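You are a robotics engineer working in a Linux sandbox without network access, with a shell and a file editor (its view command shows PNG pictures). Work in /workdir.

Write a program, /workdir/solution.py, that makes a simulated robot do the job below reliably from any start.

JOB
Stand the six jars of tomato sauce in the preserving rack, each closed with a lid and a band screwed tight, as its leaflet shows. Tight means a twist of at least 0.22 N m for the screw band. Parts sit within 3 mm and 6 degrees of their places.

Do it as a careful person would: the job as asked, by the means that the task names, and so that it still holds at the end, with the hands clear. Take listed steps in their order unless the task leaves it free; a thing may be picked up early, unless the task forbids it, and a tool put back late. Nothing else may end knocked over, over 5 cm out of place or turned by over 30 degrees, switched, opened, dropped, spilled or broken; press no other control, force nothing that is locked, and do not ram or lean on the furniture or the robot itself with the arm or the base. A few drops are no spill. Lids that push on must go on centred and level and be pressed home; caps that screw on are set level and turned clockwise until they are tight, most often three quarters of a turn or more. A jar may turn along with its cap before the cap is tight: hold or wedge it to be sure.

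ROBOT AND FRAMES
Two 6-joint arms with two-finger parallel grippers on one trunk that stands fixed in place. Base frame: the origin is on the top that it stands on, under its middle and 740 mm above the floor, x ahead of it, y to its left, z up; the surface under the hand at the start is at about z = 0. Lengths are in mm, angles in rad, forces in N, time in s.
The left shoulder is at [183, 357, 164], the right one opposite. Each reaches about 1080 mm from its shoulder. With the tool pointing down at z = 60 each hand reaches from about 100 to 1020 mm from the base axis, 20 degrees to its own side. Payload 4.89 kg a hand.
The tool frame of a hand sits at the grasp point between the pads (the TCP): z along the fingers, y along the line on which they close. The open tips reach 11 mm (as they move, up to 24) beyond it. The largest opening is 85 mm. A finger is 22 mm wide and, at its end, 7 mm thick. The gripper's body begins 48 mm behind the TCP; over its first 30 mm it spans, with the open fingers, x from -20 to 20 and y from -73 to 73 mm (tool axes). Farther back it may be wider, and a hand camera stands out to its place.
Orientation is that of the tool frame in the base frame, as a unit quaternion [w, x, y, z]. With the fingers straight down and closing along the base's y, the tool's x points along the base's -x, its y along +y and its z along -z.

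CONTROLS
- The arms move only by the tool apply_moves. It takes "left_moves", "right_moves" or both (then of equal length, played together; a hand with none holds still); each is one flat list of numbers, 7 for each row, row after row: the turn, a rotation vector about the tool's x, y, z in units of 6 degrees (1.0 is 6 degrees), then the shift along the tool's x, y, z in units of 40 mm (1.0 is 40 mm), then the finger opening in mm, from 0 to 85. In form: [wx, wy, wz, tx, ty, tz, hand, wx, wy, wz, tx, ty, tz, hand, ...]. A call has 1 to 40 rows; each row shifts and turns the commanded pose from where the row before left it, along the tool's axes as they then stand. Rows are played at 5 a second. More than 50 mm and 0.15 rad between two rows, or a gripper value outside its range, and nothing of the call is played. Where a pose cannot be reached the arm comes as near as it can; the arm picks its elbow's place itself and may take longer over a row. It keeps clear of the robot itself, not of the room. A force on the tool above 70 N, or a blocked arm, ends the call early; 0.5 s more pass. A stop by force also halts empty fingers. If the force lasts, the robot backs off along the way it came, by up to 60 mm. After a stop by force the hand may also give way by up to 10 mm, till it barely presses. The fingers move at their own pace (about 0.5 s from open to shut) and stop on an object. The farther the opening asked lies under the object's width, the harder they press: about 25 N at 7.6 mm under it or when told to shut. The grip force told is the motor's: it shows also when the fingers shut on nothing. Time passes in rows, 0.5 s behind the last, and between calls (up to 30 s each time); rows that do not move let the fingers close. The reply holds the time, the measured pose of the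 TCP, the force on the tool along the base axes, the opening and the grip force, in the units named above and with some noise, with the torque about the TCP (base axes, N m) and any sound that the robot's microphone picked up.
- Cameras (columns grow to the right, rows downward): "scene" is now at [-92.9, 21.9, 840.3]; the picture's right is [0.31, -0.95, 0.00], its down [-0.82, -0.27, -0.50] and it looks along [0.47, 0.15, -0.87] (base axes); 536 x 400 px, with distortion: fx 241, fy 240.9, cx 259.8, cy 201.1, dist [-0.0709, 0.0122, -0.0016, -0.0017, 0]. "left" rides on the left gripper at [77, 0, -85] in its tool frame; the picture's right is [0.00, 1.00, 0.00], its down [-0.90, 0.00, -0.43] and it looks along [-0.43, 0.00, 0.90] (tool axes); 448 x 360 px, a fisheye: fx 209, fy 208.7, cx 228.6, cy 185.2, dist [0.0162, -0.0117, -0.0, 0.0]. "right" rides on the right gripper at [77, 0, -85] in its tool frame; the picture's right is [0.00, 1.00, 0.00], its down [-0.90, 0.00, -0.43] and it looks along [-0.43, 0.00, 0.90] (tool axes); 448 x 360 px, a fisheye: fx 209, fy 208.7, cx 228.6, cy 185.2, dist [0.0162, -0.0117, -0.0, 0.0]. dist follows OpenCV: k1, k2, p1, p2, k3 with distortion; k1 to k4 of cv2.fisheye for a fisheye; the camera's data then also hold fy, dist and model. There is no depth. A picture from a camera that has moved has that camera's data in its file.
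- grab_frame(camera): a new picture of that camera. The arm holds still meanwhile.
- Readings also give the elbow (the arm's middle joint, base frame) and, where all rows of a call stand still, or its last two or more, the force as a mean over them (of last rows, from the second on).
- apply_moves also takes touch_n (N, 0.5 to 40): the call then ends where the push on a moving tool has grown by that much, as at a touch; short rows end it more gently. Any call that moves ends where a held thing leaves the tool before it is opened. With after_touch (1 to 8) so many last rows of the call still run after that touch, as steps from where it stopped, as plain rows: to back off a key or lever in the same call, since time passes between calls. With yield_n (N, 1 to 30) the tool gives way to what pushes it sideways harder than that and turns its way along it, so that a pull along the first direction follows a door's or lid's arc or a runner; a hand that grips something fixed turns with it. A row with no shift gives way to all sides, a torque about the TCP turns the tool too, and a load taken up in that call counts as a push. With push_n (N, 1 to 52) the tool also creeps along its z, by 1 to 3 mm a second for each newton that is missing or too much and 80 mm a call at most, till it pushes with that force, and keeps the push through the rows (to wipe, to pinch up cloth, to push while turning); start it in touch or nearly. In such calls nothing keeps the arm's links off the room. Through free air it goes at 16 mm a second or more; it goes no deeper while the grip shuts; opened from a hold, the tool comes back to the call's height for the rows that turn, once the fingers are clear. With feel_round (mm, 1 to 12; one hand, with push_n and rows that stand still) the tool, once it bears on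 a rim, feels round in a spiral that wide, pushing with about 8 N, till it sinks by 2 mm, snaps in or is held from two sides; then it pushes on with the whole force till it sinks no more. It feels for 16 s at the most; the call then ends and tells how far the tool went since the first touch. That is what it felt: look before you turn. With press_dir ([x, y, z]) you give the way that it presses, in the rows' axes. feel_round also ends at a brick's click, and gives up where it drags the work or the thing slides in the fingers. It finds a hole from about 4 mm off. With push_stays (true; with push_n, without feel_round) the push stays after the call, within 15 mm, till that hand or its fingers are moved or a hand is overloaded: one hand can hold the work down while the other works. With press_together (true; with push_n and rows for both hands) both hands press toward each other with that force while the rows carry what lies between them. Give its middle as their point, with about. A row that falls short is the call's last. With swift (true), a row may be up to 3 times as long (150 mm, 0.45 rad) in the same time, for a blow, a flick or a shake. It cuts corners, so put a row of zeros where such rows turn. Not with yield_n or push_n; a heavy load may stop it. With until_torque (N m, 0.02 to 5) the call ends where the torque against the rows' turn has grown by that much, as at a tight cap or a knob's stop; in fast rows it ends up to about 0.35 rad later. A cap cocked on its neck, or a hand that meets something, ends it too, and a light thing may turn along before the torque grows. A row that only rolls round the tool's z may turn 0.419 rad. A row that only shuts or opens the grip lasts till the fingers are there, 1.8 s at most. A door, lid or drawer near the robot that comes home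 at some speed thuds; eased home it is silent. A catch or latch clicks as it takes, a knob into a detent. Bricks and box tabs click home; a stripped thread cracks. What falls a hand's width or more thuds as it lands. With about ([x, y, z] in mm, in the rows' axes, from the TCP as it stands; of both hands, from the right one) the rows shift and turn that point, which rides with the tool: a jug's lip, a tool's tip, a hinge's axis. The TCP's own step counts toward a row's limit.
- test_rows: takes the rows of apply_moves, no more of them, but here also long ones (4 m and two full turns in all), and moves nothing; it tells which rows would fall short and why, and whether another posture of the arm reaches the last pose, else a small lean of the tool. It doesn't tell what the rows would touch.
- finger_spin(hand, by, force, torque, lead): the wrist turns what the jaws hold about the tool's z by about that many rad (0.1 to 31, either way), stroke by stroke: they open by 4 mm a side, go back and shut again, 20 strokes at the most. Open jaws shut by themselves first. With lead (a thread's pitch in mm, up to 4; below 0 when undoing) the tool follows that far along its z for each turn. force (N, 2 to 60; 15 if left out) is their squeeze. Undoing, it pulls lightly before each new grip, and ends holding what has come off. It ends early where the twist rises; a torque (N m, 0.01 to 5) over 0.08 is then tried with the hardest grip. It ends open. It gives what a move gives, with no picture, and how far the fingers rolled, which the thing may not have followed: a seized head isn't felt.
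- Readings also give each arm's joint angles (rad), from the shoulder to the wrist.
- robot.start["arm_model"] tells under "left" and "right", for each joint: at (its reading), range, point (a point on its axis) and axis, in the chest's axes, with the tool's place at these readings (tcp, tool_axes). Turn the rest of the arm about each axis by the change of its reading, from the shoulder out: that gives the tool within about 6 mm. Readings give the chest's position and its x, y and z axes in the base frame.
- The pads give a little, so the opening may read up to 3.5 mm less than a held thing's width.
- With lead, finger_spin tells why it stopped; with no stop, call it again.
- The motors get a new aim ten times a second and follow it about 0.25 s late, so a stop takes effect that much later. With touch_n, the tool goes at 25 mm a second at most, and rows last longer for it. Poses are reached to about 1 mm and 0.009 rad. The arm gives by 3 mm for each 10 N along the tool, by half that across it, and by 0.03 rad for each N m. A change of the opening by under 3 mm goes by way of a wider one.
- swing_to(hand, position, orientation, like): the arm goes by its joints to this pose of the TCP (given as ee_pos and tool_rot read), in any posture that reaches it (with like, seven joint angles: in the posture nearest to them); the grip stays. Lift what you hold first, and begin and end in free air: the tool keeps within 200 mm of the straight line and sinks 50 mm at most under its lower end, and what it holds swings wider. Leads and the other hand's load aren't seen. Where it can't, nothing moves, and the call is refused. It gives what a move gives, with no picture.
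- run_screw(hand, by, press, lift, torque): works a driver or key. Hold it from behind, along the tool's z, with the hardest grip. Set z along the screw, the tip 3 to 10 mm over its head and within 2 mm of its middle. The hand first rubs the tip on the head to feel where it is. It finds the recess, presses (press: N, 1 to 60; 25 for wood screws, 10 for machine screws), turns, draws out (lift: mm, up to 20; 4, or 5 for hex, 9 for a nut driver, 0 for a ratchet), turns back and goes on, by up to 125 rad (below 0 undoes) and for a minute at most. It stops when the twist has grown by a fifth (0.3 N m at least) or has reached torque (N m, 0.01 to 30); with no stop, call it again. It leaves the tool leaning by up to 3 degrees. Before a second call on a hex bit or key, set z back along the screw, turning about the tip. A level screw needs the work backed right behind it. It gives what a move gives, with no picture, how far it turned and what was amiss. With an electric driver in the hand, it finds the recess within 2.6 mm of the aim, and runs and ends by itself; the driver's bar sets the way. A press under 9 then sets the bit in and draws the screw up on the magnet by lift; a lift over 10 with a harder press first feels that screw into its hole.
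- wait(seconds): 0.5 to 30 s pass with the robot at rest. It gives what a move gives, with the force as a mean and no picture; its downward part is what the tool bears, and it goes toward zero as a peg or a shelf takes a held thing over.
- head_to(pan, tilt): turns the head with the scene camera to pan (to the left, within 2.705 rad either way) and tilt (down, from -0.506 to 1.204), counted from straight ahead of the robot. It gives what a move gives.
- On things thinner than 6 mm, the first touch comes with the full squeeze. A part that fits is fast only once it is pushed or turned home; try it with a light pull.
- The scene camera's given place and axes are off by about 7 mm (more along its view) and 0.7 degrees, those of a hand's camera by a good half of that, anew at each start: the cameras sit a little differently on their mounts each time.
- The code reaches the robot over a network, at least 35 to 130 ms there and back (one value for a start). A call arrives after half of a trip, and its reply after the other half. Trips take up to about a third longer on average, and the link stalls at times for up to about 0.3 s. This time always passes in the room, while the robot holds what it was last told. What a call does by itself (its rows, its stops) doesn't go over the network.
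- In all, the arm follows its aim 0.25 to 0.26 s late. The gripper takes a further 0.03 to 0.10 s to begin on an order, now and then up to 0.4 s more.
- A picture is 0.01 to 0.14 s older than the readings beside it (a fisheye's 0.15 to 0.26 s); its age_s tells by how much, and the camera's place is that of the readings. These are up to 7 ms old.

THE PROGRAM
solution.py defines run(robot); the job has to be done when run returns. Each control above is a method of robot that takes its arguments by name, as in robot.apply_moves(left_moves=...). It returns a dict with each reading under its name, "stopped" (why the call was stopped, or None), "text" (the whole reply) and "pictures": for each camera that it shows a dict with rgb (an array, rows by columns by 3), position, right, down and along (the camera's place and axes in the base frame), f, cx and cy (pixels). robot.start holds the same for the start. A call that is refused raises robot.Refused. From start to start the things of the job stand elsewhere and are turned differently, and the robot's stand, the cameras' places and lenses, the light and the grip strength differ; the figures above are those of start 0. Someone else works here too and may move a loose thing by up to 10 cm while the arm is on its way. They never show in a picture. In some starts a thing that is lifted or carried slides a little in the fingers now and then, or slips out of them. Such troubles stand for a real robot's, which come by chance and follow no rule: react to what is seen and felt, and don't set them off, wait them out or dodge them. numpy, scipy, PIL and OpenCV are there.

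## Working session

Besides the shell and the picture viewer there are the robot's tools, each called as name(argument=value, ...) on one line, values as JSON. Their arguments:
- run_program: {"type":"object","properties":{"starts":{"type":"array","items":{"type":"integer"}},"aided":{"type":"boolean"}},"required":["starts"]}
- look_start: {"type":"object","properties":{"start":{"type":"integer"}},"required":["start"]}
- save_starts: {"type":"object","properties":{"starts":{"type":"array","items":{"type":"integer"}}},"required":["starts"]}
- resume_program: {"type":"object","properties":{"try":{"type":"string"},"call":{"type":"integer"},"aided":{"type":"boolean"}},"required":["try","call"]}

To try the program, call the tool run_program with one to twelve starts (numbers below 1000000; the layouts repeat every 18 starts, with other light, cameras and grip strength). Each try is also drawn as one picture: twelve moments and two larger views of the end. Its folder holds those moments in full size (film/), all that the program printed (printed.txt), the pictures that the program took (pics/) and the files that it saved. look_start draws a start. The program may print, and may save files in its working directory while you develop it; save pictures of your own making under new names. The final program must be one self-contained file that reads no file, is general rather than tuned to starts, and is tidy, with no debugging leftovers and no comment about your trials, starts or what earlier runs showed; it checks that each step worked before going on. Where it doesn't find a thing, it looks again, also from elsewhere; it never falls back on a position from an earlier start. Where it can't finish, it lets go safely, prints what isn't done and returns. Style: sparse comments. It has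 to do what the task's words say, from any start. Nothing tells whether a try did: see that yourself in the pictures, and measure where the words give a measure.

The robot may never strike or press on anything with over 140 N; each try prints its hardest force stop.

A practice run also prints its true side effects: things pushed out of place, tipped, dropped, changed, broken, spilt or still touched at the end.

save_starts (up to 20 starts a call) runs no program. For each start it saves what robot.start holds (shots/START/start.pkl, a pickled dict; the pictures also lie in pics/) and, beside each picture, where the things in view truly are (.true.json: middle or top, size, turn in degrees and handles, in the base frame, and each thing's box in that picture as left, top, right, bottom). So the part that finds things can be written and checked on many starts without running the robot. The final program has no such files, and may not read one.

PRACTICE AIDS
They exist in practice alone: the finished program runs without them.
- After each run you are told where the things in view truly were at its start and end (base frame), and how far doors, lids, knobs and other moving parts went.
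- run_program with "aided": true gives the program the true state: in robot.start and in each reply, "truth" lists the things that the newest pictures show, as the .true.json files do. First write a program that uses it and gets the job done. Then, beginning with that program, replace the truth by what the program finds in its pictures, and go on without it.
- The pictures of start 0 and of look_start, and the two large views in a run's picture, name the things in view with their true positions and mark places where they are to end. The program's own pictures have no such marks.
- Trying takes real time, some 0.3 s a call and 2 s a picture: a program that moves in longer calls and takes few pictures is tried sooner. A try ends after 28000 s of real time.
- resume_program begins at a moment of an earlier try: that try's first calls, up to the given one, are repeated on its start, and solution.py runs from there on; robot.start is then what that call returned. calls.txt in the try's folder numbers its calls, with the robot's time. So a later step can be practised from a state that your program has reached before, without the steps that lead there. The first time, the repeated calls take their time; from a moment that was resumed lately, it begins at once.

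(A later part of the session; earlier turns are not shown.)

```bash
cd /workdir && ls && wc -l src/*.py && cat build.sh && cat src/a_head.py src/d_drive.py
```

```text
__pycache__
build.sh
lg.sh
log.txt
pics
runs
shots
solution.py
src
start0
tmp
   28 src/a_head.py
  197 src/b2_see.py
   51 src/b_view.py
   35 src/c2_bench.py
   93 src/c3_rack.py
  172 src/c_arm.py
  103 src/d_drive.py
  211 src/e_plan.py
  369 src/f_job.py
   66 src/x_dev.py
   64 src/x_survey.py
 1389 total
#!/bin/bash
cd /workdir/src
F="a_head.py b_view.py b2_see.py c_arm.py c2_bench.py c3_rack.py d_drive.py e_plan.py f_job.py"
if [ "$1" = final ]; then cat $F | grep -v '#dev$' > ../solution.py; else cat $F x_dev.py $@ > ../solution.py; fi
python3 -m py_compile ../solution.py
"""Stands six jars in the preserving rack, lays a lid on each and screws a band down tight on it."""
from dataclasses import dataclass
from itertools import product

import cv2
import numpy as np
from scipy import ndimage, optimize, sparse
from scipy.spatial.transform import Rotation


UP = np.array([0., 0., 1.])


class Trouble(Exception):
    """A step did not work out."""


def wrap(angle, period=2 * np.pi):
    return (angle + period / 2) % period - period / 2


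def unit(angle):
    return np.stack([np.cos(angle), np.sin(angle)], -1)


def apart(a, b):
    return np.linalg.norm(np.asarray(a)[..., :2] - np.asarray(b)[..., :2], axis=-1)



class Driver:
    """Moves the arms and keeps track of what they were told and where they are."""

    def __init__(self, robot):
        self.robot, self.reading = robot, dict(robot.start)
        self.arms = [Arm(name, robot.start['arm_model'][name]['point'][0]) for name in ('left', 'right')]
        for arm in self.arms:
            self.catch_up(arm)

    def other(self, arm):
        return self.arms[arm is self.arms[0]]

    def read(self, arm, what):
        return np.array(self.reading[f'{arm.name}_{what}'], float)

    def measured(self, arm):
        return self.read(arm, 'ee_pos'), Rotation.from_quat(np.roll(self.read(arm, 'tool_rot'), -1)).as_matrix()

    def catch_up(self, arm):
        arm.aim = position, axes = self.measured(arm)
        yaw, pitch = np.arctan2(-axes[0, 1], axes[1, 1]), np.arctan2(axes[2, 0], -axes[2, 2])
        arm.pose = arm.unwound([*position, yaw, pitch])

    def rows(self, arm, poses):
        (position, axes), rows = arm.aim, []
        for pose, turned in zip(poses, frames(poses)):
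            turn = Rotation.from_matrix(axes.T @ turned).as_rotvec() / np.radians(6)
            rows += [*turn, *(axes.T @ (pose[:3] - position) / 40), arm.opening]
            position, axes = pose[:3], turned
        return [round(float(value), 5) for value in rows]

    def play(self, arm, poses, **options):
        """Runs through the poses, one a row; returns why it stopped early, if it did."""
        for first in range(0, len(poses), 40):
            part = np.array(poses[first:first + 40])
            reply = self.robot.apply_moves(**{f'{arm.name}_moves': self.rows(arm, part)}, **options)
            self.reading.update(reply)
            arm.pose, arm.aim = part[-1], (part[-1, :3], frames(part[-1]))
            stopped = reply['stopped'] or next((key for key in reply if 'out of reach' in key), None)
            if stopped:
                self.catch_up(arm)
                return stopped
        return None

    def move(self, arm, poses, **options):
        stopped = self.play(arm, poses, **options)
        if stopped:
            raise Trouble(f'the {arm.name} arm was stopped: {stopped}')

    def follow(self, arm, corners, step=45.):
        """Goes in straight lines from corner to corner and comes to rest."""
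        poses = [arm.pose]
        for corner in corners:
            poses += list(line(poses[-1], corner, step)[1:])
        self.move(arm, [(poses[0] + poses[1]) / 2, *poses[1:-1], (poses[-2] + 2 * poses[-1]) / 3, poses[-1]])

    def rise(self, arm, z, step=25.):
        """Goes straight up toward z as far as the arm reaches."""
        if z > arm.pose[2] + 1:
            poses = line(arm.pose, raised(arm.pose, z - arm.pose[2]), 5)
            goal = poses[np.cumprod(arm.body(poses[1:])[2]).sum()]
            self.follow(arm, [goal], step)

    def roll(self, arm, by, rate=.4, **options):
        turns = np.linspace(0, by, int(abs(by) / rate) + 2)
        self.move(arm, arm.pose + turns[:, None] * [0, 0, 0, 1, 0], **options)

    def grip(self, arm, opening):
        if opening != arm.opening:
            arm.opening = opening
            self.move(arm, [arm.pose])

    def settle(self, arm, pose):
        """Takes out what is left between the pose asked for and the one measured."""
        errors = []  #dev
        for _ in range(3):
            position, axes = self.measured(arm)
            errors.append(position - pose[:3])  #dev
            if apart(position, pose) < .45 and abs(position[2] - pose[2]) < .8 and np.abs(axes - frames(pose)).max() < .008:
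                break
            self.catch_up(arm)
            self.move(arm, [pose, pose])
        note('settle', *errors, self.measured(arm)[0] - pose[:3])  #dev

    def touch(self, arm, z, force=4.):
        """Goes down, to z at the lowest, till it meets something; returns the height of that, or -inf."""
        met = self.play(arm, line(arm.pose, raised(arm.pose, z - arm.pose[2]), 3)[1:], touch_n=force)
        note('touch', self.reading['stopped'], self.read(arm, 'ee_pos'), self.read(arm, 'ft_force'))  #dev
        return self.read(arm, 'ee_pos')[2] if met or self.read(arm, 'ft_force')[2] > force / 2 else -np.inf

    def feel_in(self, arm):
        """Feels round with what the hand bears on till that sinks into its opening."""
        down = [float(value) for value in -frames(arm.pose)[2]]
        self.play(arm, [arm.pose] * 3, push_n=8, feel_round=5, press_dir=down)
        note('felt', self.reading['stopped'], [v for k, v in self.reading.items() if 'first touch' in k])  #dev
        self.catch_up(arm)

    def reachable(self, arm, corners):
        poses = np.vstack([line(a, b, 150, 1.)[1:] for a, b in zip([arm.pose, *corners], corners)])
        reply = self.robot.test_rows(**{f'{arm.name}_moves': self.rows(arm, poses[:40])})
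        return not any('fall short' in key for key in reply)
```

```bash
cd /workdir && cat src/f_job.py
```

```text
# ---------------------------------------------------------------- the job

THREAD_LEAD, BAND_TOP, TIGHT, HARD_PRESS = 4., 85., .255, 52.
TIP_OPENING, TIP_LENGTH, SIDE_GIVE = 28., 23.5, .15
CLOSE_LOOKS, MOST_TRIES = 3, 5


class Job:
    def __init__(self, robot):
        self.robot, self.driver = robot, Driver(robot)
        self.planner = Planner(self.driver)
        self.room, self.rack = self.planner.room, self.planner.rack
        self.mounts = {arm.name: np.zeros(6) for arm in self.driver.arms}
        self.close_looks = dict.fromkeys(self.mounts, 0)
        self.tints, self.landmarks, self.band_tops, self.tight = {}, [], {}, set()

    def picture(self, arm):
        self.driver.move(arm, [arm.pose] * 2)
        return View(self.robot.grab_frame(camera=arm.name)['pictures'][arm.name], self.mounts[arm.name])

    def look(self, arm):
        view = self.picture(arm)
        classify(view, self.tints[arm.name])
        return view

    def reach(self, arm, goal):
        """Goes to the goal if there is a way."""
        self.driver.catch_up(arm)
        corners = self.planner.route(arm, arm.unwound(goal))
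        if corners is not None:
            self.driver.follow(arm, corners, 45 if arm.held is None else 30)
        return corners is not None

    def go(self, arm, goal):
        if not self.reach(arm, goal):
            raise Trouble(f'the {arm.name} hand finds no way')

    def park(self, arm, bearing=0.):
        goal = arm.parked(bearing)
        if np.linalg.norm(arm.pose[:3] - goal[:3]) > 10 and not self.reach(arm, goal):
            other = self.driver.other(arm)
            self.go(other, other.parked(0))
            self.go(arm, goal)

    def first_glance(self):
        view = View(self.robot.start['pictures']['scene'], np.zeros(6))
        classify(view, wood_tint([view]))
        for arm in self.driver.arms:
            blank_out(view, np.concatenate(arm.body(arm.pose[None])[:2], 1)[0])
        self.room.left_wall, self.room.back_wall = find_walls(bare_bench(view))

    def tour(self, shift):
        """Pictures of the whole bench from both hands."""
        self.room.set_heights(np.where(level_grid(Room.X, Room.Y)[..., 0] > 420, 240., 110.))
        stations = {'left': ((540, 230, -1.), (330, 240, 1.2), (520, 560, 1.3), (290, 520, -1.4)),
                    'right': ((540, 800, 1.), (300, 700, -.9), (330, 1000, 1.3))}
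        views = []
        for arm in self.driver.arms:
            self.park(self.driver.other(arm))
            self.driver.grip(arm, 85.)
            own = [self.picture(arm)] if arm.pose[2] > 500 else []
            for x, from_wall, yaw in stations[arm.name]:
                y = np.clip(self.room.left_wall - from_wall, -400, arm.base[1] + 560)
                if self.reach(arm, np.r_[np.array([x, y]) + self.planner.random.normal(0, shift, 2), 340, yaw, .3]):
                    own.append(self.picture(arm))
                    classify(own[-1], wood_tint(own))
                    self.room.left_wall = max(self.room.left_wall, find_walls(bare_bench(own[-1]))[0])
            if not own:
                raise Trouble(f'the {arm.name} hand gets no view of the bench')
            self.tints[arm.name] = wood_tint(own)
            for view in own:
                classify(view, self.tints[arm.name])
            views += own
        return views

    def survey(self, shift=0.):
        """Finds the rack, the loose parts and whatever else is in the way."""
        views, rack = self.tour(shift), self.rack
        kinds = STEPS if any(rack.filled) else (*STEPS, RACK)
        groups = gather([seen for view in views for kind in kinds for seen in detect(view, kind)])
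        if not self.landmarks and len(groups) > 5:
            calibrate(groups, list(self.mounts.values()))
            groups = gather([seen for view in views for kind in kinds for seen in detect(view, kind)])
            calibrate(groups, list(self.mounts.values()))
        self.landmarks += groups
        found = [Part(group[0].kind, np.median([seen.again() for seen in group], 0), group) for group in groups]
        rack.at = next((part.at for part in found if part.kind is RACK), rack.at)
        if rack.at is None or not any(rack.locate(view)
                                      for view in sorted(views, key=lambda view: apart(view.position, rack.at))):
            raise Trouble('the rack is not to be seen')
        loose = [[part for part in found if part.kind is kind and apart(part.at, rack.at) > 110] for kind in STEPS]
        self.planner.parts = [part for step, parts in enumerate(loose)
                              for part in parts[:sum(count <= step for count in rack.filled)]]
        bare = np.any([bare_bench(view) for view in views], 0)
        known = [post[:3] for post in self.planner.posts()] + [[*arm.base[:2], 100] for arm in self.driver.arms]
        self.room.left_wall, self.room.back_wall = find_walls(bare)
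        self.room.set_heights(guess_heights(bare, np.array(known + [[0, 0, 66]]) + [0, 0, 24]))
        note('survey', len(views), self.room.left_wall, self.room.back_wall, rack.at, np.degrees(rack.turn), [sum(p.kind is k for p in self.planner.parts) for k in STEPS], *self.mounts.values())  #dev

    def refine_mounts(self, arm, view):
        """Adds what a hand sees from close by to the calibration of its camera."""
        if self.close_looks[arm.name] < CLOSE_LOOKS:
            self.close_looks[arm.name] += 1
            for part in self.planner.parts:
                seen = fit(view, part.kind, part.at, 3)
                if part.sightings and seen and seen.support > .6 and apart(seen.at, part.at) < 4:
                    part.sightings.append(seen)
            calibrate(self.landmarks, list(self.mounts.values()))

    def find_rack(self, arm):
        self.driver.rise(arm, 200)
        for aside in (0, 1, -1, 2, -2):
            yaw = arm.bearing(self.rack.at)[0] + aside
            if self.reach(arm, np.r_[self.rack.at[:2] + 77 * unit(yaw), 270, yaw, arm.pose[4]]):
                if self.rack.locate(self.look(arm)):
                    note('rack found', self.rack.at, np.degrees(self.rack.turn))  #dev
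                    return
        raise Trouble('the rack is not to be seen')

    def check_grip(self, arm):
        kind = arm.held.kind
        if abs(self.driver.read(arm, 'opening') - 2 * kind.radius + .6) > 2.8:
            raise Trouble(f'the {kind.name} is not held as it should be')

    def pick(self, arm, part, pose):
        driver, kind, grip = self.driver, part.kind, GRIPS[part.kind]
        arm.opening = grip.wide
        self.go(arm, self.planner.viewpoint(arm, self.planner.hover(arm, pose)))
        view = self.look(arm)
        self.refine_mounts(arm, view)
        seen = fit(view, kind, part.at, 7)
        note('pick', kind.name, part.at, seen and (seen.at - part.at, seen.support, truth_error(kind, seen.at)))  #dev
        if seen is None or seen.support < .4 or apart(seen.at, part.at) > 7:
            raise Trouble(f'a {kind.name} is no longer where it was')
        part.at, part.sightings = seen.at, None
        pose = holding(kind, part.at, *pose[3:])
        self.go(arm, self.planner.hover(arm, pose))
        driver.follow(arm, [pose], 25)
        driver.settle(arm, pose)
        driver.grip(arm, 2 * kind.radius - 14)
        driver.move(arm, [pose] * 2)
        self.planner.parts.remove(part)
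        arm.take(part, *driver.measured(arm))
        note('took', driver.read(arm, 'opening'), driver.read(arm, 'finger_force'), driver.read(arm, 'ft_force'), arm.foot)  #dev
        self.check_grip(arm)
        note_held(self, arm)  #dev
        driver.rise(arm, pose[2] + (32 if kind is JAR else 38), 16)
        self.check_grip(arm)

    def over(self, arm, foot, pose):
        """The pose, turned like this one, that brings the held part's foot to this place."""
        return np.r_[foot - frames(pose) @ arm.foot, pose[3:]]

    def lower(self, arm, pose, entry):
        """Lowers the held part till it stands; pose is where that should be, entry how far above it may catch."""
        driver = self.driver
        self.go(arm, raised(pose, entry + 14))
        driver.follow(arm, [raised(pose, entry + 4)])
        driver.settle(arm, raised(pose, entry + 4))
        high = driver.touch(arm, pose[2] - 5, 5) - pose[2]
        if entry and high > entry / 2:
            driver.feel_in(arm)
            high = driver.touch(arm, pose[2] - 5, 5) - pose[2]
        note('lowered', high, driver.read(arm, 'ee_pos') - pose[:3])  #dev
        self.check_grip(arm)
        if entry and not -2.5 < high < entry / 2:
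            raise Trouble(f'the {arm.held.kind.name} does not go into its place')

    def let_go(self, arm):
        """Opens the hand, rises clear and returns where the part's foot was left."""
        position, axes = self.driver.measured(arm)
        foot = position + axes @ arm.foot
        self.driver.grip(arm, GRIPS[arm.held.kind].loose)
        arm.drop()
        self.driver.rise(arm, self.planner.hover(arm, arm.pose)[2], 20)
        return foot * [1, 1, 0]

    def set_down(self, arm, spots):
        part, pitch = arm.held, arm.held_pitch
        for spot in spots:
            poses, cost = self.planner.holds(arm, part.kind, spot, (pitch,))
            if np.isfinite(cost[0]):
                self.lower(arm, self.over(arm, spot.at, poses[0]), 0)
                part.at = self.let_go(arm)
                self.planner.parts.append(part)
                return
        raise Trouble(f'there is no room to set the {part.kind.name} down')

    def aim_at_slot(self, arm):
        """Brings the held part up to the rack and measures the place where it is to go."""
        kind, grip = arm.held.kind, GRIPS[arm.held.kind]
        for _ in range(3):
            options = [(place, *self.planner.holds(arm, kind, place, (arm.held_pitch,)))
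                       for place in self.planner.slots(kind)]
            place, poses, cost = min(options, key=lambda option: option[2][0] + apart(option[0].at, arm.pose) / 200)
            if not np.isfinite(cost[0]):
                break
            self.go(arm, self.planner.viewpoint(arm, raised(poses[0], grip.entry - grip.seat + 14)))
            view = self.look(arm)
            self.check_grip(arm)
            note_held(self, arm, view)  #dev
            at = self.rack.measure(view, place.slot)
            note('seat', place.slot, poses[0], arm.pose, at is not None and (at - place.at, truth_error(kind, at, True)))  #dev
            if at is not None:
                return place.slot, self.over(arm, at + grip.seat * UP, poses[0])
            self.find_rack(arm)
        raise Trouble(f'no place in the rack is found for the {kind.name}')

    def fit_part(self, arm):
        kind, grip = arm.held.kind, GRIPS[arm.held.kind]
        slot, pose = self.aim_at_slot(arm)
        self.lower(arm, pose, grip.entry - grip.seat)
        if kind is BAND:
            self.start_thread(arm, slot)
        self.rack.fill(slot, self.let_go(arm))
        if kind is LID:
            self.press_lid(arm, slot)

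    def press_lid(self, arm, slot):
        driver = self.driver
        corner = frames(arm.pose) @ [-FINGER_SIDE * np.sign(round(arm.pose[4], 1)), 0, TIP_LENGTH]
        pose = np.r_[self.rack.jar(slot) + (GRIPS[LID].seat + LID.height) * UP - corner, arm.pose[3:]]
        arm.opening = 16.
        driver.follow(arm, [raised(pose, 11)])
        high = driver.touch(arm, pose[2] - 6, 12) - pose[2]
        note('lid pressed', high)  #dev
        self.lift_off(arm, pose[2] + 35)
        if not -3 < high < 3:
            raise Trouble('a lid does not sit home')

    def start_thread(self, arm, slot):
        """Turns the held band onto the thread as far as there is room."""
        driver = self.driver
        poses = arm.pose - np.arange(1, 25)[:, None] * [0, 0, 0, .1, 0]
        room = self.planner.clearance(arm, without=Place(arm.pose, slot), opening=GRIPS[BAND].loose, load=NO_LOAD)
        driver.roll(arm, -.1 * np.cumprod(room(poses) > 1).sum(), .2, push_n=6)
        driver.catch_up(arm)
        self.band_tops[slot] = arm.pose[2] - arm.foot[2] + BAND.height
        note('started', arm.pose, self.band_tops[slot], driver.read(arm, 'ft_force'), driver.read(arm, 'ft_torque'))  #dev

    def twist_hard(self, arm, room):
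        """Presses the jar onto the rack through its band, turns, and returns the twist that the band has taken."""
        driver, level = self.driver, arm.pose[2]
        twists = []
        for push, turn in [(18, 0), (35, 0), (HARD_PRESS, 0)] + [(HARD_PRESS, .2)] * int(min(room, 2.4) / .2):
            relieved = arm.pose + np.r_[SIDE_GIVE * driver.read(arm, 'ft_force')[:2], 0, 0, 0]
            turned = relieved - [0, 0, 0, turn, 0]
            driver.move(arm, [*np.linspace(relieved, turned, 4), turned], push_n=push)
            note('twist', push, turn, driver.read(arm, 'ft_torque'), driver.read(arm, 'ft_force'), driver.read(arm, 'ee_pos'), driver.read(arm, 'opening'))  #dev
            if driver.read(arm, 'ee_pos')[2] < level - 7:
                break
            if turn:
                twists.append(driver.read(arm, 'ft_torque')[2])
            if len(twists) > 2 and np.mean(twists[-3:]) > TIGHT:
                return True
        return False

    def screw_down(self, arm, slot):
        """Turns the band by its top with the fingertips, first lightly till it is down, then hard."""
        driver = self.driver
        above = np.r_[self.rack.jar(slot) + (BAND_TOP + TIP_LENGTH + 16) * UP, 0, 0]
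        arm.opening = TIP_OPENING
        first, last = self.planner.sweep(arm, slot, raised(above, -19))
        above[3] = first
        if apart(arm.pose, above) > 5 or not last - .1 < arm.pose[3] < first + .1 or abs(arm.pose[4]) > .05:
            self.go(arm, above)
        for _ in range(10):
            driver.follow(arm, [np.r_[above[:3], arm.pose[3], 0]])
            driver.roll(arm, first - arm.pose[3])
            at = self.rack.measure(self.look(arm), slot, band_top=self.band_tops[slot])
            note('band seen', slot, at is not None and (at[:2] - above[:2], truth_error(BAND, at, True)))  #dev
            if at is None:
                raise Trouble('a band is not where it was put')
            above[:2] = at[:2]
            near = raised(above, self.band_tops[slot] - BAND_TOP - 11)
            driver.follow(arm, [near])
            driver.settle(arm, near)
            top = driver.touch(arm, above[2] - 22) - TIP_LENGTH
            note('band top', top, first - last, driver.read(arm, 'ee_pos')[:2] - at[:2])  #dev
            if not BAND_TOP - 3 < top < BAND_TOP + 8:
                raise Trouble('a band is not on its thread')
            if top > BAND_TOP + 1:
                turn = 2 * np.pi * (top - BAND_TOP) / THREAD_LEAD + .4
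                driver.roll(arm, -min(turn, first - last), .3, push_n=8)
                note('ran', turn, driver.read(arm, 'ee_pos'), driver.read(arm, 'ft_force'), driver.read(arm, 'ft_torque'))  #dev
                top = driver.read(arm, 'ee_pos')[2] - TIP_LENGTH
            elif self.twist_hard(arm, first - last):
                self.tight.add(slot)
            self.band_tops[slot] = top
            self.lift_off(arm, above[2])
            if slot in self.tight:
                return
        raise Trouble('a band does not get tight')

    def lift_off(self, arm, z):
        """Rises from a press; the robot may take that for losing hold of something and stop on the way."""
        self.driver.play(arm, line(arm.pose, raised(arm.pose, 21), 5)[1:])
        self.driver.catch_up(arm)
        self.driver.rise(arm, z)

    def next_step(self):
        """Does the next thing that the leaflet asks for."""
        untight = [slot for slot in self.band_tops if slot not in self.tight]
        if untight:
            arm, park = self.planner.turner(untight[0])
            self.park(self.driver.other(arm), park)
            self.screw_down(arm, untight[0])
            return
        transfer = self.planner.next_transfer(STEPS[min(self.rack.filled)])
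        arm = transfer.arm
        note('transfer', arm.name, transfer.park, transfer.cost, transfer.pick, transfer.place)  #dev
        self.park(self.driver.other(arm), transfer.park)
        self.pick(arm, transfer.part, transfer.pick)
        if transfer.place.slot is None:
            self.set_down(arm, [transfer.place])
        else:
            self.fit_part(arm)

    def free_hands(self):
        """Sets down what is held and lifts the hands off the work."""
        for arm in self.driver.arms:
            self.driver.catch_up(arm)
            if arm.held and self.driver.read(arm, 'opening') > 2 * arm.held.kind.radius - 10:
                self.driver.rise(arm, arm.pose[2] + 25)
                self.set_down(arm, self.planner.spots(arm.pose))
            arm.drop()
            if arm.pose[2] < TRAVEL_Z:
                self.lift_off(arm, TRAVEL_Z + 20)

    def work(self):
        self.first_glance()
        tries, sure = 0, False
        while len(self.tight) < 6:
            progress = sum(self.rack.filled) + len(self.tight)
            try:
                if not sure:
                    self.free_hands()
                    self.survey(25. * (tries > 1))
                sure = True
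                self.next_step()
            except (Trouble, self.robot.Refused) as trouble:
                print(f'{trouble}; looking again')
                note('TROUBLE', trouble)  #dev
                sure = False
            tries = 0 if sum(self.rack.filled) + len(self.tight) > progress else tries + 1
            if tries > MOST_TRIES:
                raise Trouble('no further step succeeds')

    def finish(self):
        self.free_hands()
        for arm in sorted(self.driver.arms, key=lambda arm: arm.pose[2]):
            self.park(arm)


def run(robot):
    job = Job(robot)
    for stage in (job.work, job.finish):
        try:
            stage()
        except (Trouble, robot.Refused) as trouble:
            print(f'Giving up: {trouble}')
    missing = [f'{sum(count <= step for count in job.rack.filled)} {kind.name}s not fitted'
               for step, kind in enumerate(STEPS) if min(job.rack.filled) <= step]
    if len(job.tight) < 6:
        print('Not done:', ', '.join([*missing, f'{6 - len(job.tight)} bands not tight']))
    else:
        print('All six jars stand in the rack, closed and tight.')
```

```bash
cd /workdir && cat src/b_view.py src/b2_see.py src/c2_bench.py src/c3_rack.py
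```

```text
# ---------------------------------------------------------------- pictures

class View:
    """A picture with its camera; mount is the camera's turn and shift from where it is said to be."""

    def __init__(self, shot, mount):
        self.rgb, self.mount = shot['rgb'], mount
        self.position = np.array(shot['position'], float)
        self.axes = np.array([shot['right'], shot['down'], shot['along']], float).T
        self.focal = np.array([shot['f'], shot.get('fy', shot['f'])])
        self.centre = np.array([shot['cx'], shot['cy']])
        self.dist, self.fisheye = np.array(shot['dist'], float), shot['model'] == 'fisheye'

    def place(self):
        return self.position + self.axes @ self.mount[3:], self.axes @ cv2.Rodrigues(self.mount[:3])[0]

    def project(self, points):
        position, axes = self.place()
        x, y, z = np.moveaxis((points - position) @ axes, -1, 0)
        k, off = self.dist, np.hypot(x, y) + 1e-9
        angle = np.arctan2(off, z)
        if self.fisheye:
            t = angle ** 2
            scale = angle * (1 + t * (k[0] + t * (k[1] + t * (k[2] + t * k[3])))) / off
            u, v = x * scale, y * scale
        else:
            x, y = x / z, y / z
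            t = x * x + y * y
            scale = 1 + t * (k[0] + t * (k[1] + t * k[4]))
            u = x * scale + 2 * k[2] * x * y + k[3] * (t + 2 * x * x)
            v = y * scale + 2 * k[3] * x * y + k[2] * (t + 2 * y * y)
        return np.where((angle < 1.3)[..., None], np.stack([u, v], -1) * self.focal + self.centre, -99.)

    def shows(self, pixels):
        inside = ((pixels > 3) & (pixels < np.array(self.rgb.shape[1::-1]) - 4)).all(-1)
        return inside & (apart(pixels, self.centre) < 1.06 * self.focal[0])

    def on_level(self, pixels, z):
        flat = ((np.asarray(pixels, float) - self.centre) / self.focal).reshape(-1, 1, 2)
        flat = (cv2.fisheye if self.fisheye else cv2).undistortPoints(flat, np.eye(3), self.dist).reshape(-1, 2)
        position, axes = self.place()
        rays = np.column_stack([flat, np.ones(len(flat))]) @ axes.T
        return position + rays * ((z - position[2]) / np.minimum(rays[:, 2:], -1e-3))


def sample(image, pixels):
    """The image's values at these pixels, zero outside it."""
    flat = pixels.reshape(-1, pixels.shape[-2], 2).astype(np.float32)
    return cv2.remap(image, flat, None, cv2.INTER_LINEAR).reshape(pixels.shape[:-1] + image.shape[2:])


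def chroma(rgb):
    logs = np.log(rgb + 2)
    return logs[..., 1] - logs[..., 0], logs[..., 2] - logs[..., 1]


def level_grid(xs, ys, z=0.):
    return np.stack(np.broadcast_arrays(xs[:, None], ys[None], z), -1)


def wood_tint(views):
    """The commonest warm colour on the bench, against which all colours of that camera are judged."""
    bench = level_grid(np.arange(0., 520, 8), np.arange(-500., 900, 8))
    seen = np.vstack([sample(cv2.blur(view.rgb.astype(np.float32), (3, 3)), view.project(bench)).reshape(-1, 3)
                      for view in views])
    tints = np.column_stack(chroma(seen[seen[:, 0] > 45]))
    counts, reds, blues = np.histogram2d(*tints.T, 30, [(-.7, -.1), (-.8, -.22)])
    row, column = np.unravel_index(ndimage.gaussian_filter(counts, 1.5).argmax(), counts.shape)
    tint = np.array([reds[row], blues[column]])
    for _ in range(4):
        tint = tints[np.linalg.norm(tints - tint, axis=1) < .12].mean(0)
    return tint


def classify(view, tint):
    """Gives the view a map, from 0 to 1, for each material."""
    rgb = cv2.GaussianBlur(view.rgb.astype(np.float32), (0, 0), .6)
    a, b = chroma(rgb)
    a, b = a - np.float32(tint[0]), b - np.float32(tint[1])
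    grey = (.6 * a + .8 * b) / .4
    wood = (np.abs(grey + .06) < .46) & (np.abs(b - 1.6 * a) < .15) & (rgb[..., 0] > 25)
    view.light = np.log(rgb[..., 1] + 6)
    lit = np.clip((rgb[..., 0] - 12) / 12, 0, 1)
    groove = cv2.morphologyEx(view.light, cv2.MORPH_BLACKHAT, cv2.getStructuringElement(cv2.MORPH_ELLIPSE, (13, 13)))
    view.maps = {'wood': wood.astype(np.float32), 'grey': np.clip(grey, 0, 1), 'red': np.clip(-a / .7, 0, 1) * lit,
                 'brass': np.clip(np.minimum(1.6 * a - b, -1.3 * b) / .4, 0, 1) * lit,
                 'groove': np.tanh(groove / .4), 'light': view.light, 'sauce': np.clip(-a, -.3, .35),
                 'any': np.dstack([view.light, 1.5 * a, 1.5 * b])}


def shown(view, colour, points):
    return sample(view.maps[colour], view.project(points))


def circle(radius, z, count=72):
    return np.column_stack([radius * unit(np.arange(count) * 2 * np.pi / count), np.full(count, float(z))])


@dataclass(frozen=True)
class Kind:
    name: str
    colour: str
    shape: tuple
    radius: float
    height: float

    def points(self):
        return np.vstack([circle(radius, z) for radius, z in self.shape])

    def middle(self):
        return np.mean([z for _, z in self.shape]) * UP


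JAR = Kind('jar', 'red', ((24, 3), (24, 50), (18.5, 59)), 26, 70)
LID = Kind('lid', 'grey', ((21.5, 9), (21.5, 15)), 21.5, 15)
BAND = Kind('band', 'brass', ((26, 0), (26, 21)), 26, 21)
RACK = Kind('rack', 'grey', ((101, 0), (101, 4)), 101, 20)


def outline(view, points, count=64):
    """Points evenly spread round the outline of a convex body, and the outline's normals in the picture."""
    pixels = view.project(points)
    hull = cv2.convexHull(pixels.astype(np.float32), returnPoints=False).ravel()
    hull = np.r_[hull, hull[0]]
    along = np.r_[0, np.cumsum(np.linalg.norm(np.diff(pixels[hull], axis=0), axis=1))]
    marks = np.linspace(0, along[-1], count, endpoint=False)
    rim = np.column_stack([np.interp(marks, along, column) for column in points[hull].T])
    pixels = view.project(rim)
    tangent = np.roll(pixels, -1, 0) - np.roll(pixels, 1, 0)
    return rim, tangent[:, ::-1] * [1, -1] / (np.linalg.norm(tangent, axis=1, keepdims=True) + 1e-9)


def find_edges(image, pixels, normals, reach):
    """How far along each normal the image falls most steeply, and by how much."""
    steps = np.arange(-reach - 1.5, reach + 1.51, .5)
    profile = sample(image, pixels[:, None] + steps[:, None] * normals[:, None])
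    fall = profile[:, :-4] - profile[:, 4:]
    best = (fall * (1 - .35 * (steps[2:-2] / reach) ** 2))[:, 1:-1].argmax(1) + 1
    before, peak, after = (fall[np.arange(len(fall)), best + k] for k in (-1, 0, 1))
    return steps[best + 2] + np.clip(.25 * (after - before) / (2 * peak - before - after + 1e-4), -.5, .5), peak


@dataclass
class Sighting:
    kind: Kind
    view: View
    at: np.ndarray
    support: float
    pixel: np.ndarray

    def again(self):
        """The place by the camera's latest calibration."""
        return self.view.on_level(self.pixel, self.kind.middle()[2])[0] - self.kind.middle()


def fit(view, kind, at, doubt=8., free=np.eye(3)[:2]):
    """Shifts the outline of a thing, along the free directions, till it lies on the edges of its colour."""
    at, points = np.array(at, float), kind.points()
    scale = view.focal[0] / np.linalg.norm(at + points[-1] - view.position)
    swell = 0.
    for reach in np.maximum(np.array([1, .6, .3, 0, 0]) * doubt * scale, 2).round():
        rim, normals = outline(view, at + points)
        pixels = view.project(rim)
        offset, strength = find_edges(view.maps[kind.colour], pixels, normals, reach)
        usable = (strength > .22) & view.shows(pixels)
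        if usable.sum() < 12:
            return None
        slopes = np.column_stack([((view.project(rim + way) - pixels) * normals).sum(1) for way in free]
                                 + [np.ones(len(rim))])
        step = np.r_[np.zeros(len(free)), swell]
        damping = np.diag([.01] * len(free) + [3.])
        for tolerance in (reach, reach / 2, .8, .5):
            weight = usable * np.minimum(strength * 2, 1) / (1 + ((offset - slopes @ step) / tolerance) ** 2) ** 2
            normal = slopes.T @ (weight[:, None] * slopes) + damping
            step = np.linalg.solve(normal, slopes.T @ (weight * offset))
        at, swell = at + step[:-1] @ free, step[-1]
    good = usable & (np.abs(offset - slopes @ step) < .8) & (abs(swell) < 1 + .5 * scale)
    return Sighting(kind, view, at, good.mean(), view.project(at + kind.middle()))


def stands_on_bench(seen):
    view, kind = seen.view, seen.kind
    rim, normals = outline(view, seen.at + kind.points())
    pixels = view.project(rim)
    scale = view.focal[0] / np.linalg.norm(seen.at - view.position)
    if seen.support < .5 or sample(view.maps['wood'], pixels + (2 + 6 * scale) * normals).mean() < .5:
        return False
    if kind is not LID:
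        return True
    middle, ring = (sample(view.light, view.project(seen.at + circle(r, LID.height, 12))) for r in (2, 12))
    bench = sample(view.light, pixels + (2 + 6 * scale) * normals)
    return np.percentile(ring, 25) - middle.min() < .1 and np.median(ring) > np.median(bench) + .15


def detect(view, kind):
    """All things of this kind that the view shows standing on the bench."""
    mask = (view.maps[kind.colour] > .55).astype(np.uint8)
    if kind.colour == 'grey':
        mask = cv2.morphologyEx(mask, cv2.MORPH_OPEN, np.ones((5, 5), np.uint8))
    _, _, stats, centres = cv2.connectedComponentsWithStats(mask)
    found = []
    for area, at in zip(stats[1:, cv2.CC_STAT_AREA], view.on_level(centres, kind.middle()[2])[1:]):
        size = np.pi * (kind.radius * view.focal[0] / np.linalg.norm(at - view.position)) ** 2
        if -100 < at[0] < 900 and area > 20 and .25 * size < area < 2.6 * size:
            seen = fit(view, kind, [at[0], at[1], 0], .45 * kind.radius)
            if seen and stands_on_bench(seen) and all(apart(seen.at, other.at) > 30 for other in found):
                found.append(seen)
    return found


def gather(sightings, least=2):
    """Groups the sightings of one thing; the most often seen things come first."""
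    groups = []
    while sightings:
        near = [[other for other in sightings if other.kind is seen.kind and apart(seen.at, other.at) < 18]
                for seen in sightings]
        group = max(near, key=len)
        if len(group) < least:
            break
        groups.append(group)
        sightings = [seen for seen in sightings if apart(seen.at, group[0].at) > 36]
    return groups


def calibrate(groups, mounts):
    """Adjusts the cameras' mounts till their views agree on where the things are, and returns those places."""
    by_view = {}
    for index, group in enumerate(groups):
        for seen in group:
            by_view.setdefault(seen.view, []).append([index, seen.kind.middle()[2], *seen.pixel, seen.support ** 2])
    by_view = {view: np.array(rows) for view, rows in by_view.items()}
    expected = np.tile([.006] * 3 + [3.] * 3, len(mounts))

    def misfit(values):
        for mount, value in zip(mounts, values[:len(expected)].reshape(-1, 6)):
            mount[:] = value
        places = values[len(expected):].reshape(-1, 2)
        errors = [(view.project(np.column_stack([places[rows[:, 0].astype(int)], rows[:, 1]])) - rows[:, 2:4])
                  * rows[:, 4:] for view, rows in by_view.items()]
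        return np.r_[np.vstack(errors).ravel(), .15 * values[:len(expected)] / expected]

    guess = np.r_[np.ravel(mounts), np.ravel([np.median([seen.at[:2] for seen in group], 0) for group in groups])]
    best = optimize.least_squares(misfit, guess, loss='soft_l1', f_scale=.2, max_nfev=30,
                                  x_scale=np.r_[expected, np.ones(2 * len(groups))]).x
    misfit(best)
    return best[len(expected):].reshape(-1, 2)



def square(mm):
    return np.ones((int(mm / Room.CELL),) * 2, np.uint8)


def bare_bench(view):
    """Which cells of the bench the view shows to be plain wood."""
    plain = cv2.erode(view.maps['wood'] * (view.maps['groove'] < .7), np.ones((3, 3)))
    bare = sample(plain, view.project(level_grid(Room.X, Room.Y))) > .5
    return ndimage.binary_opening(bare, square(30))


def blank_out(view, balls):
    for ball in balls:
        rim = view.project(ball[:3] + circle(1.15 * ball[3], 0, 12) @ view.axes.T)
        if (rim != -99).all():
            cv2.fillConvexPoly(view.maps['wood'], rim.astype(np.int32), 0)


def find_walls(bare):
    """Where the bench ends to the left and at the back."""
    across, along = bare[Room.X > 150].sum(0) >= 6, bare.sum(1) >= 15
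    if not (across.any() and along.any()):
        raise Trouble('the bench is not to be seen')
    return Room.Y[across].max() + Room.CELL, Room.X[along].max() + Room.CELL


def guess_heights(bare, known):
    """Small unknown things are taken to be low, large ones to rise toward the back as a leaning board does."""
    cells = level_grid(Room.X, Room.Y)
    covered = ~bare & (apart(cells[..., None, :], known) > known[:, 2]).all(-1)
    large = ndimage.binary_opening(ndimage.binary_closing(covered & (cells[..., 0] > 200), square(30)), square(110))
    behind = np.cumsum(np.maximum.accumulate(large, 0), 0) * Room.CELL
    return np.maximum(covered * 35., np.minimum(1.7 * behind, 280))


def edge_match(view, colour, places, radius, z, sign, width):
    """How clearly the colour changes across a level circle at each of these places; sign 1 if it falls outward."""
    outward = circle(1, 0, 48)
    rim = places[:, None] + np.reshape(radius, (-1, 1)) * outward + z * UP
    step = outward * width * np.linalg.norm(rim.mean((0, 1)) - view.position) / view.focal[0]
    inner, outer = view.project(rim - step), view.project(rim + step)
    change = sample(view.maps[colour], inner) - sample(view.maps[colour], outer)
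    change = np.linalg.norm(change, axis=-1) if change.ndim == 3 else change * sign
    return (np.tanh(change / .25) * view.shows(outer)).mean(-1)


class Rack:
    """Where the rack stands and how far each of its six rings is filled."""
    PITCH_CIRCLE = 68.5

    def __init__(self):
        self.at, self.turn = None, 0.
        self.filled = [0] * 6
        self.play = np.zeros((6, 3))

    def ring(self, slot, turn=0.):
        return self.at + np.r_[self.PITCH_CIRCLE * unit(self.turn + turn + slot * np.pi / 3), 0]

    def jar(self, slot):
        return self.ring(slot) + self.play[slot]

    def fill(self, slot, at):
        self.filled[slot] += 1
        self.play[slot] = at - self.ring(slot)

    def posts(self, without=None):
        posts = [[*self.at[:2], 101, 20], [*self.at[:2], 12, 103]]
        for slot, count in enumerate(self.filled):
            if count and slot != without:
                at = self.jar(slot)[:2]
                posts += [[*at, 26, 54], [*at, *((22, 74), (22, 83), (26, 85))[count - 1]]]
        return posts

    def match(self, view, slot, places, width=.8, band_top=85.):
        """How well the view agrees with what is uppermost in this ring being at these places."""
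        if self.filled[slot] == 0:
            outer_wall = ((view.position - places.mean(0)) @ circle(1, 0, 48).T) > 29
            radius, sign = np.where(outer_wall, 30.2, 27.5), np.where(outer_wall, -1, 1)
            return (edge_match(view, 'light', places, radius, 4, sign, width)
                    + edge_match(view, 'light', places, radius, 20, -sign, width)) / 2
        if self.filled[slot] == 1:
            return edge_match(view, 'sauce', places, 23.8, 55, 1, width)
        if self.filled[slot] == 2:
            return edge_match(view, 'any', places, 21.5, 82, 0, width)
        return (edge_match(view, 'brass', places, 16.4, band_top - .5, -1, width)
                + edge_match(view, 'any', places, 26, band_top - 1, 0, width)) / 2

    def best_place(self, view, slot, reach=7., **options):
        """The place near this ring that matches best, and by how much it beats the places round about."""
        at, scores = self.jar(slot), []
        for steps in (np.arange(-reach, reach + .1, .7), np.linspace(-.8, .8, 9)):
            places = at + level_grid(steps, steps).reshape(-1, 3)
            scores.append(self.match(view, slot, places, **options))
            at = places[scores[-1].argmax()]
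        return at, scores[1].max() - np.median(scores[0])

    def locate(self, view):
        """Finds the rack again in a view from above."""
        steps = np.arange(-132., 133, 6)
        places = self.at + level_grid(steps, steps).reshape(-1, 3)
        plate, around = (shown(view, 'wood', places[:, None] + np.vstack([circle(r, 4, 30) for r in radii])).mean(1)
                         for radii in ((60, 80, 94), (109, 124)))
        seen = fit(view, RACK, places[(around - plate).argmax()])
        if seen is None or seen.support < .2 or (around - plate).max() < .3:
            return False
        before, self.at = self.at, seen.at
        turns = np.radians(np.arange(-30, 30, .5))
        score = sum(self.match(view, slot, np.array([self.ring(slot, turn) for turn in turns]), 1.2) for slot in range(6))
        score = ndimage.gaussian_filter1d(score, 2, mode='wrap')
        self.turn += turns[score.argmax()]
        self.play[:] = 0
        found = [self.best_place(view, slot, 4.2) for slot in range(6)]
        note('locate', apart(before, self.at), seen.support, score.max() - np.median(score), [f[1] for f in found])  #dev
        shifts = np.array([at - self.ring(slot) for slot, (at, _) in enumerate(found)])
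        self.at = self.at + np.median(shifts, 0)
        return np.median([sure for _, sure in found]) > .08

    def measure(self, view, slot, **options):
        """Where exactly the next part is to go in this ring; None if the rack is not where it was."""
        plate = self.at + np.vstack([circle(r, 4) for r in (50, 70, 90)])
        at, sure = self.best_place(view, slot, **options)
        note('measure', shown(view, 'wood', plate).mean(), sure, at - self.jar(slot))  #dev
        if shown(view, 'wood', plate).mean() > .15 or sure < .15 or apart(at, self.jar(slot)) > 6.5:
            return None
        self.at = self.at + at - self.jar(slot)
        return at
```

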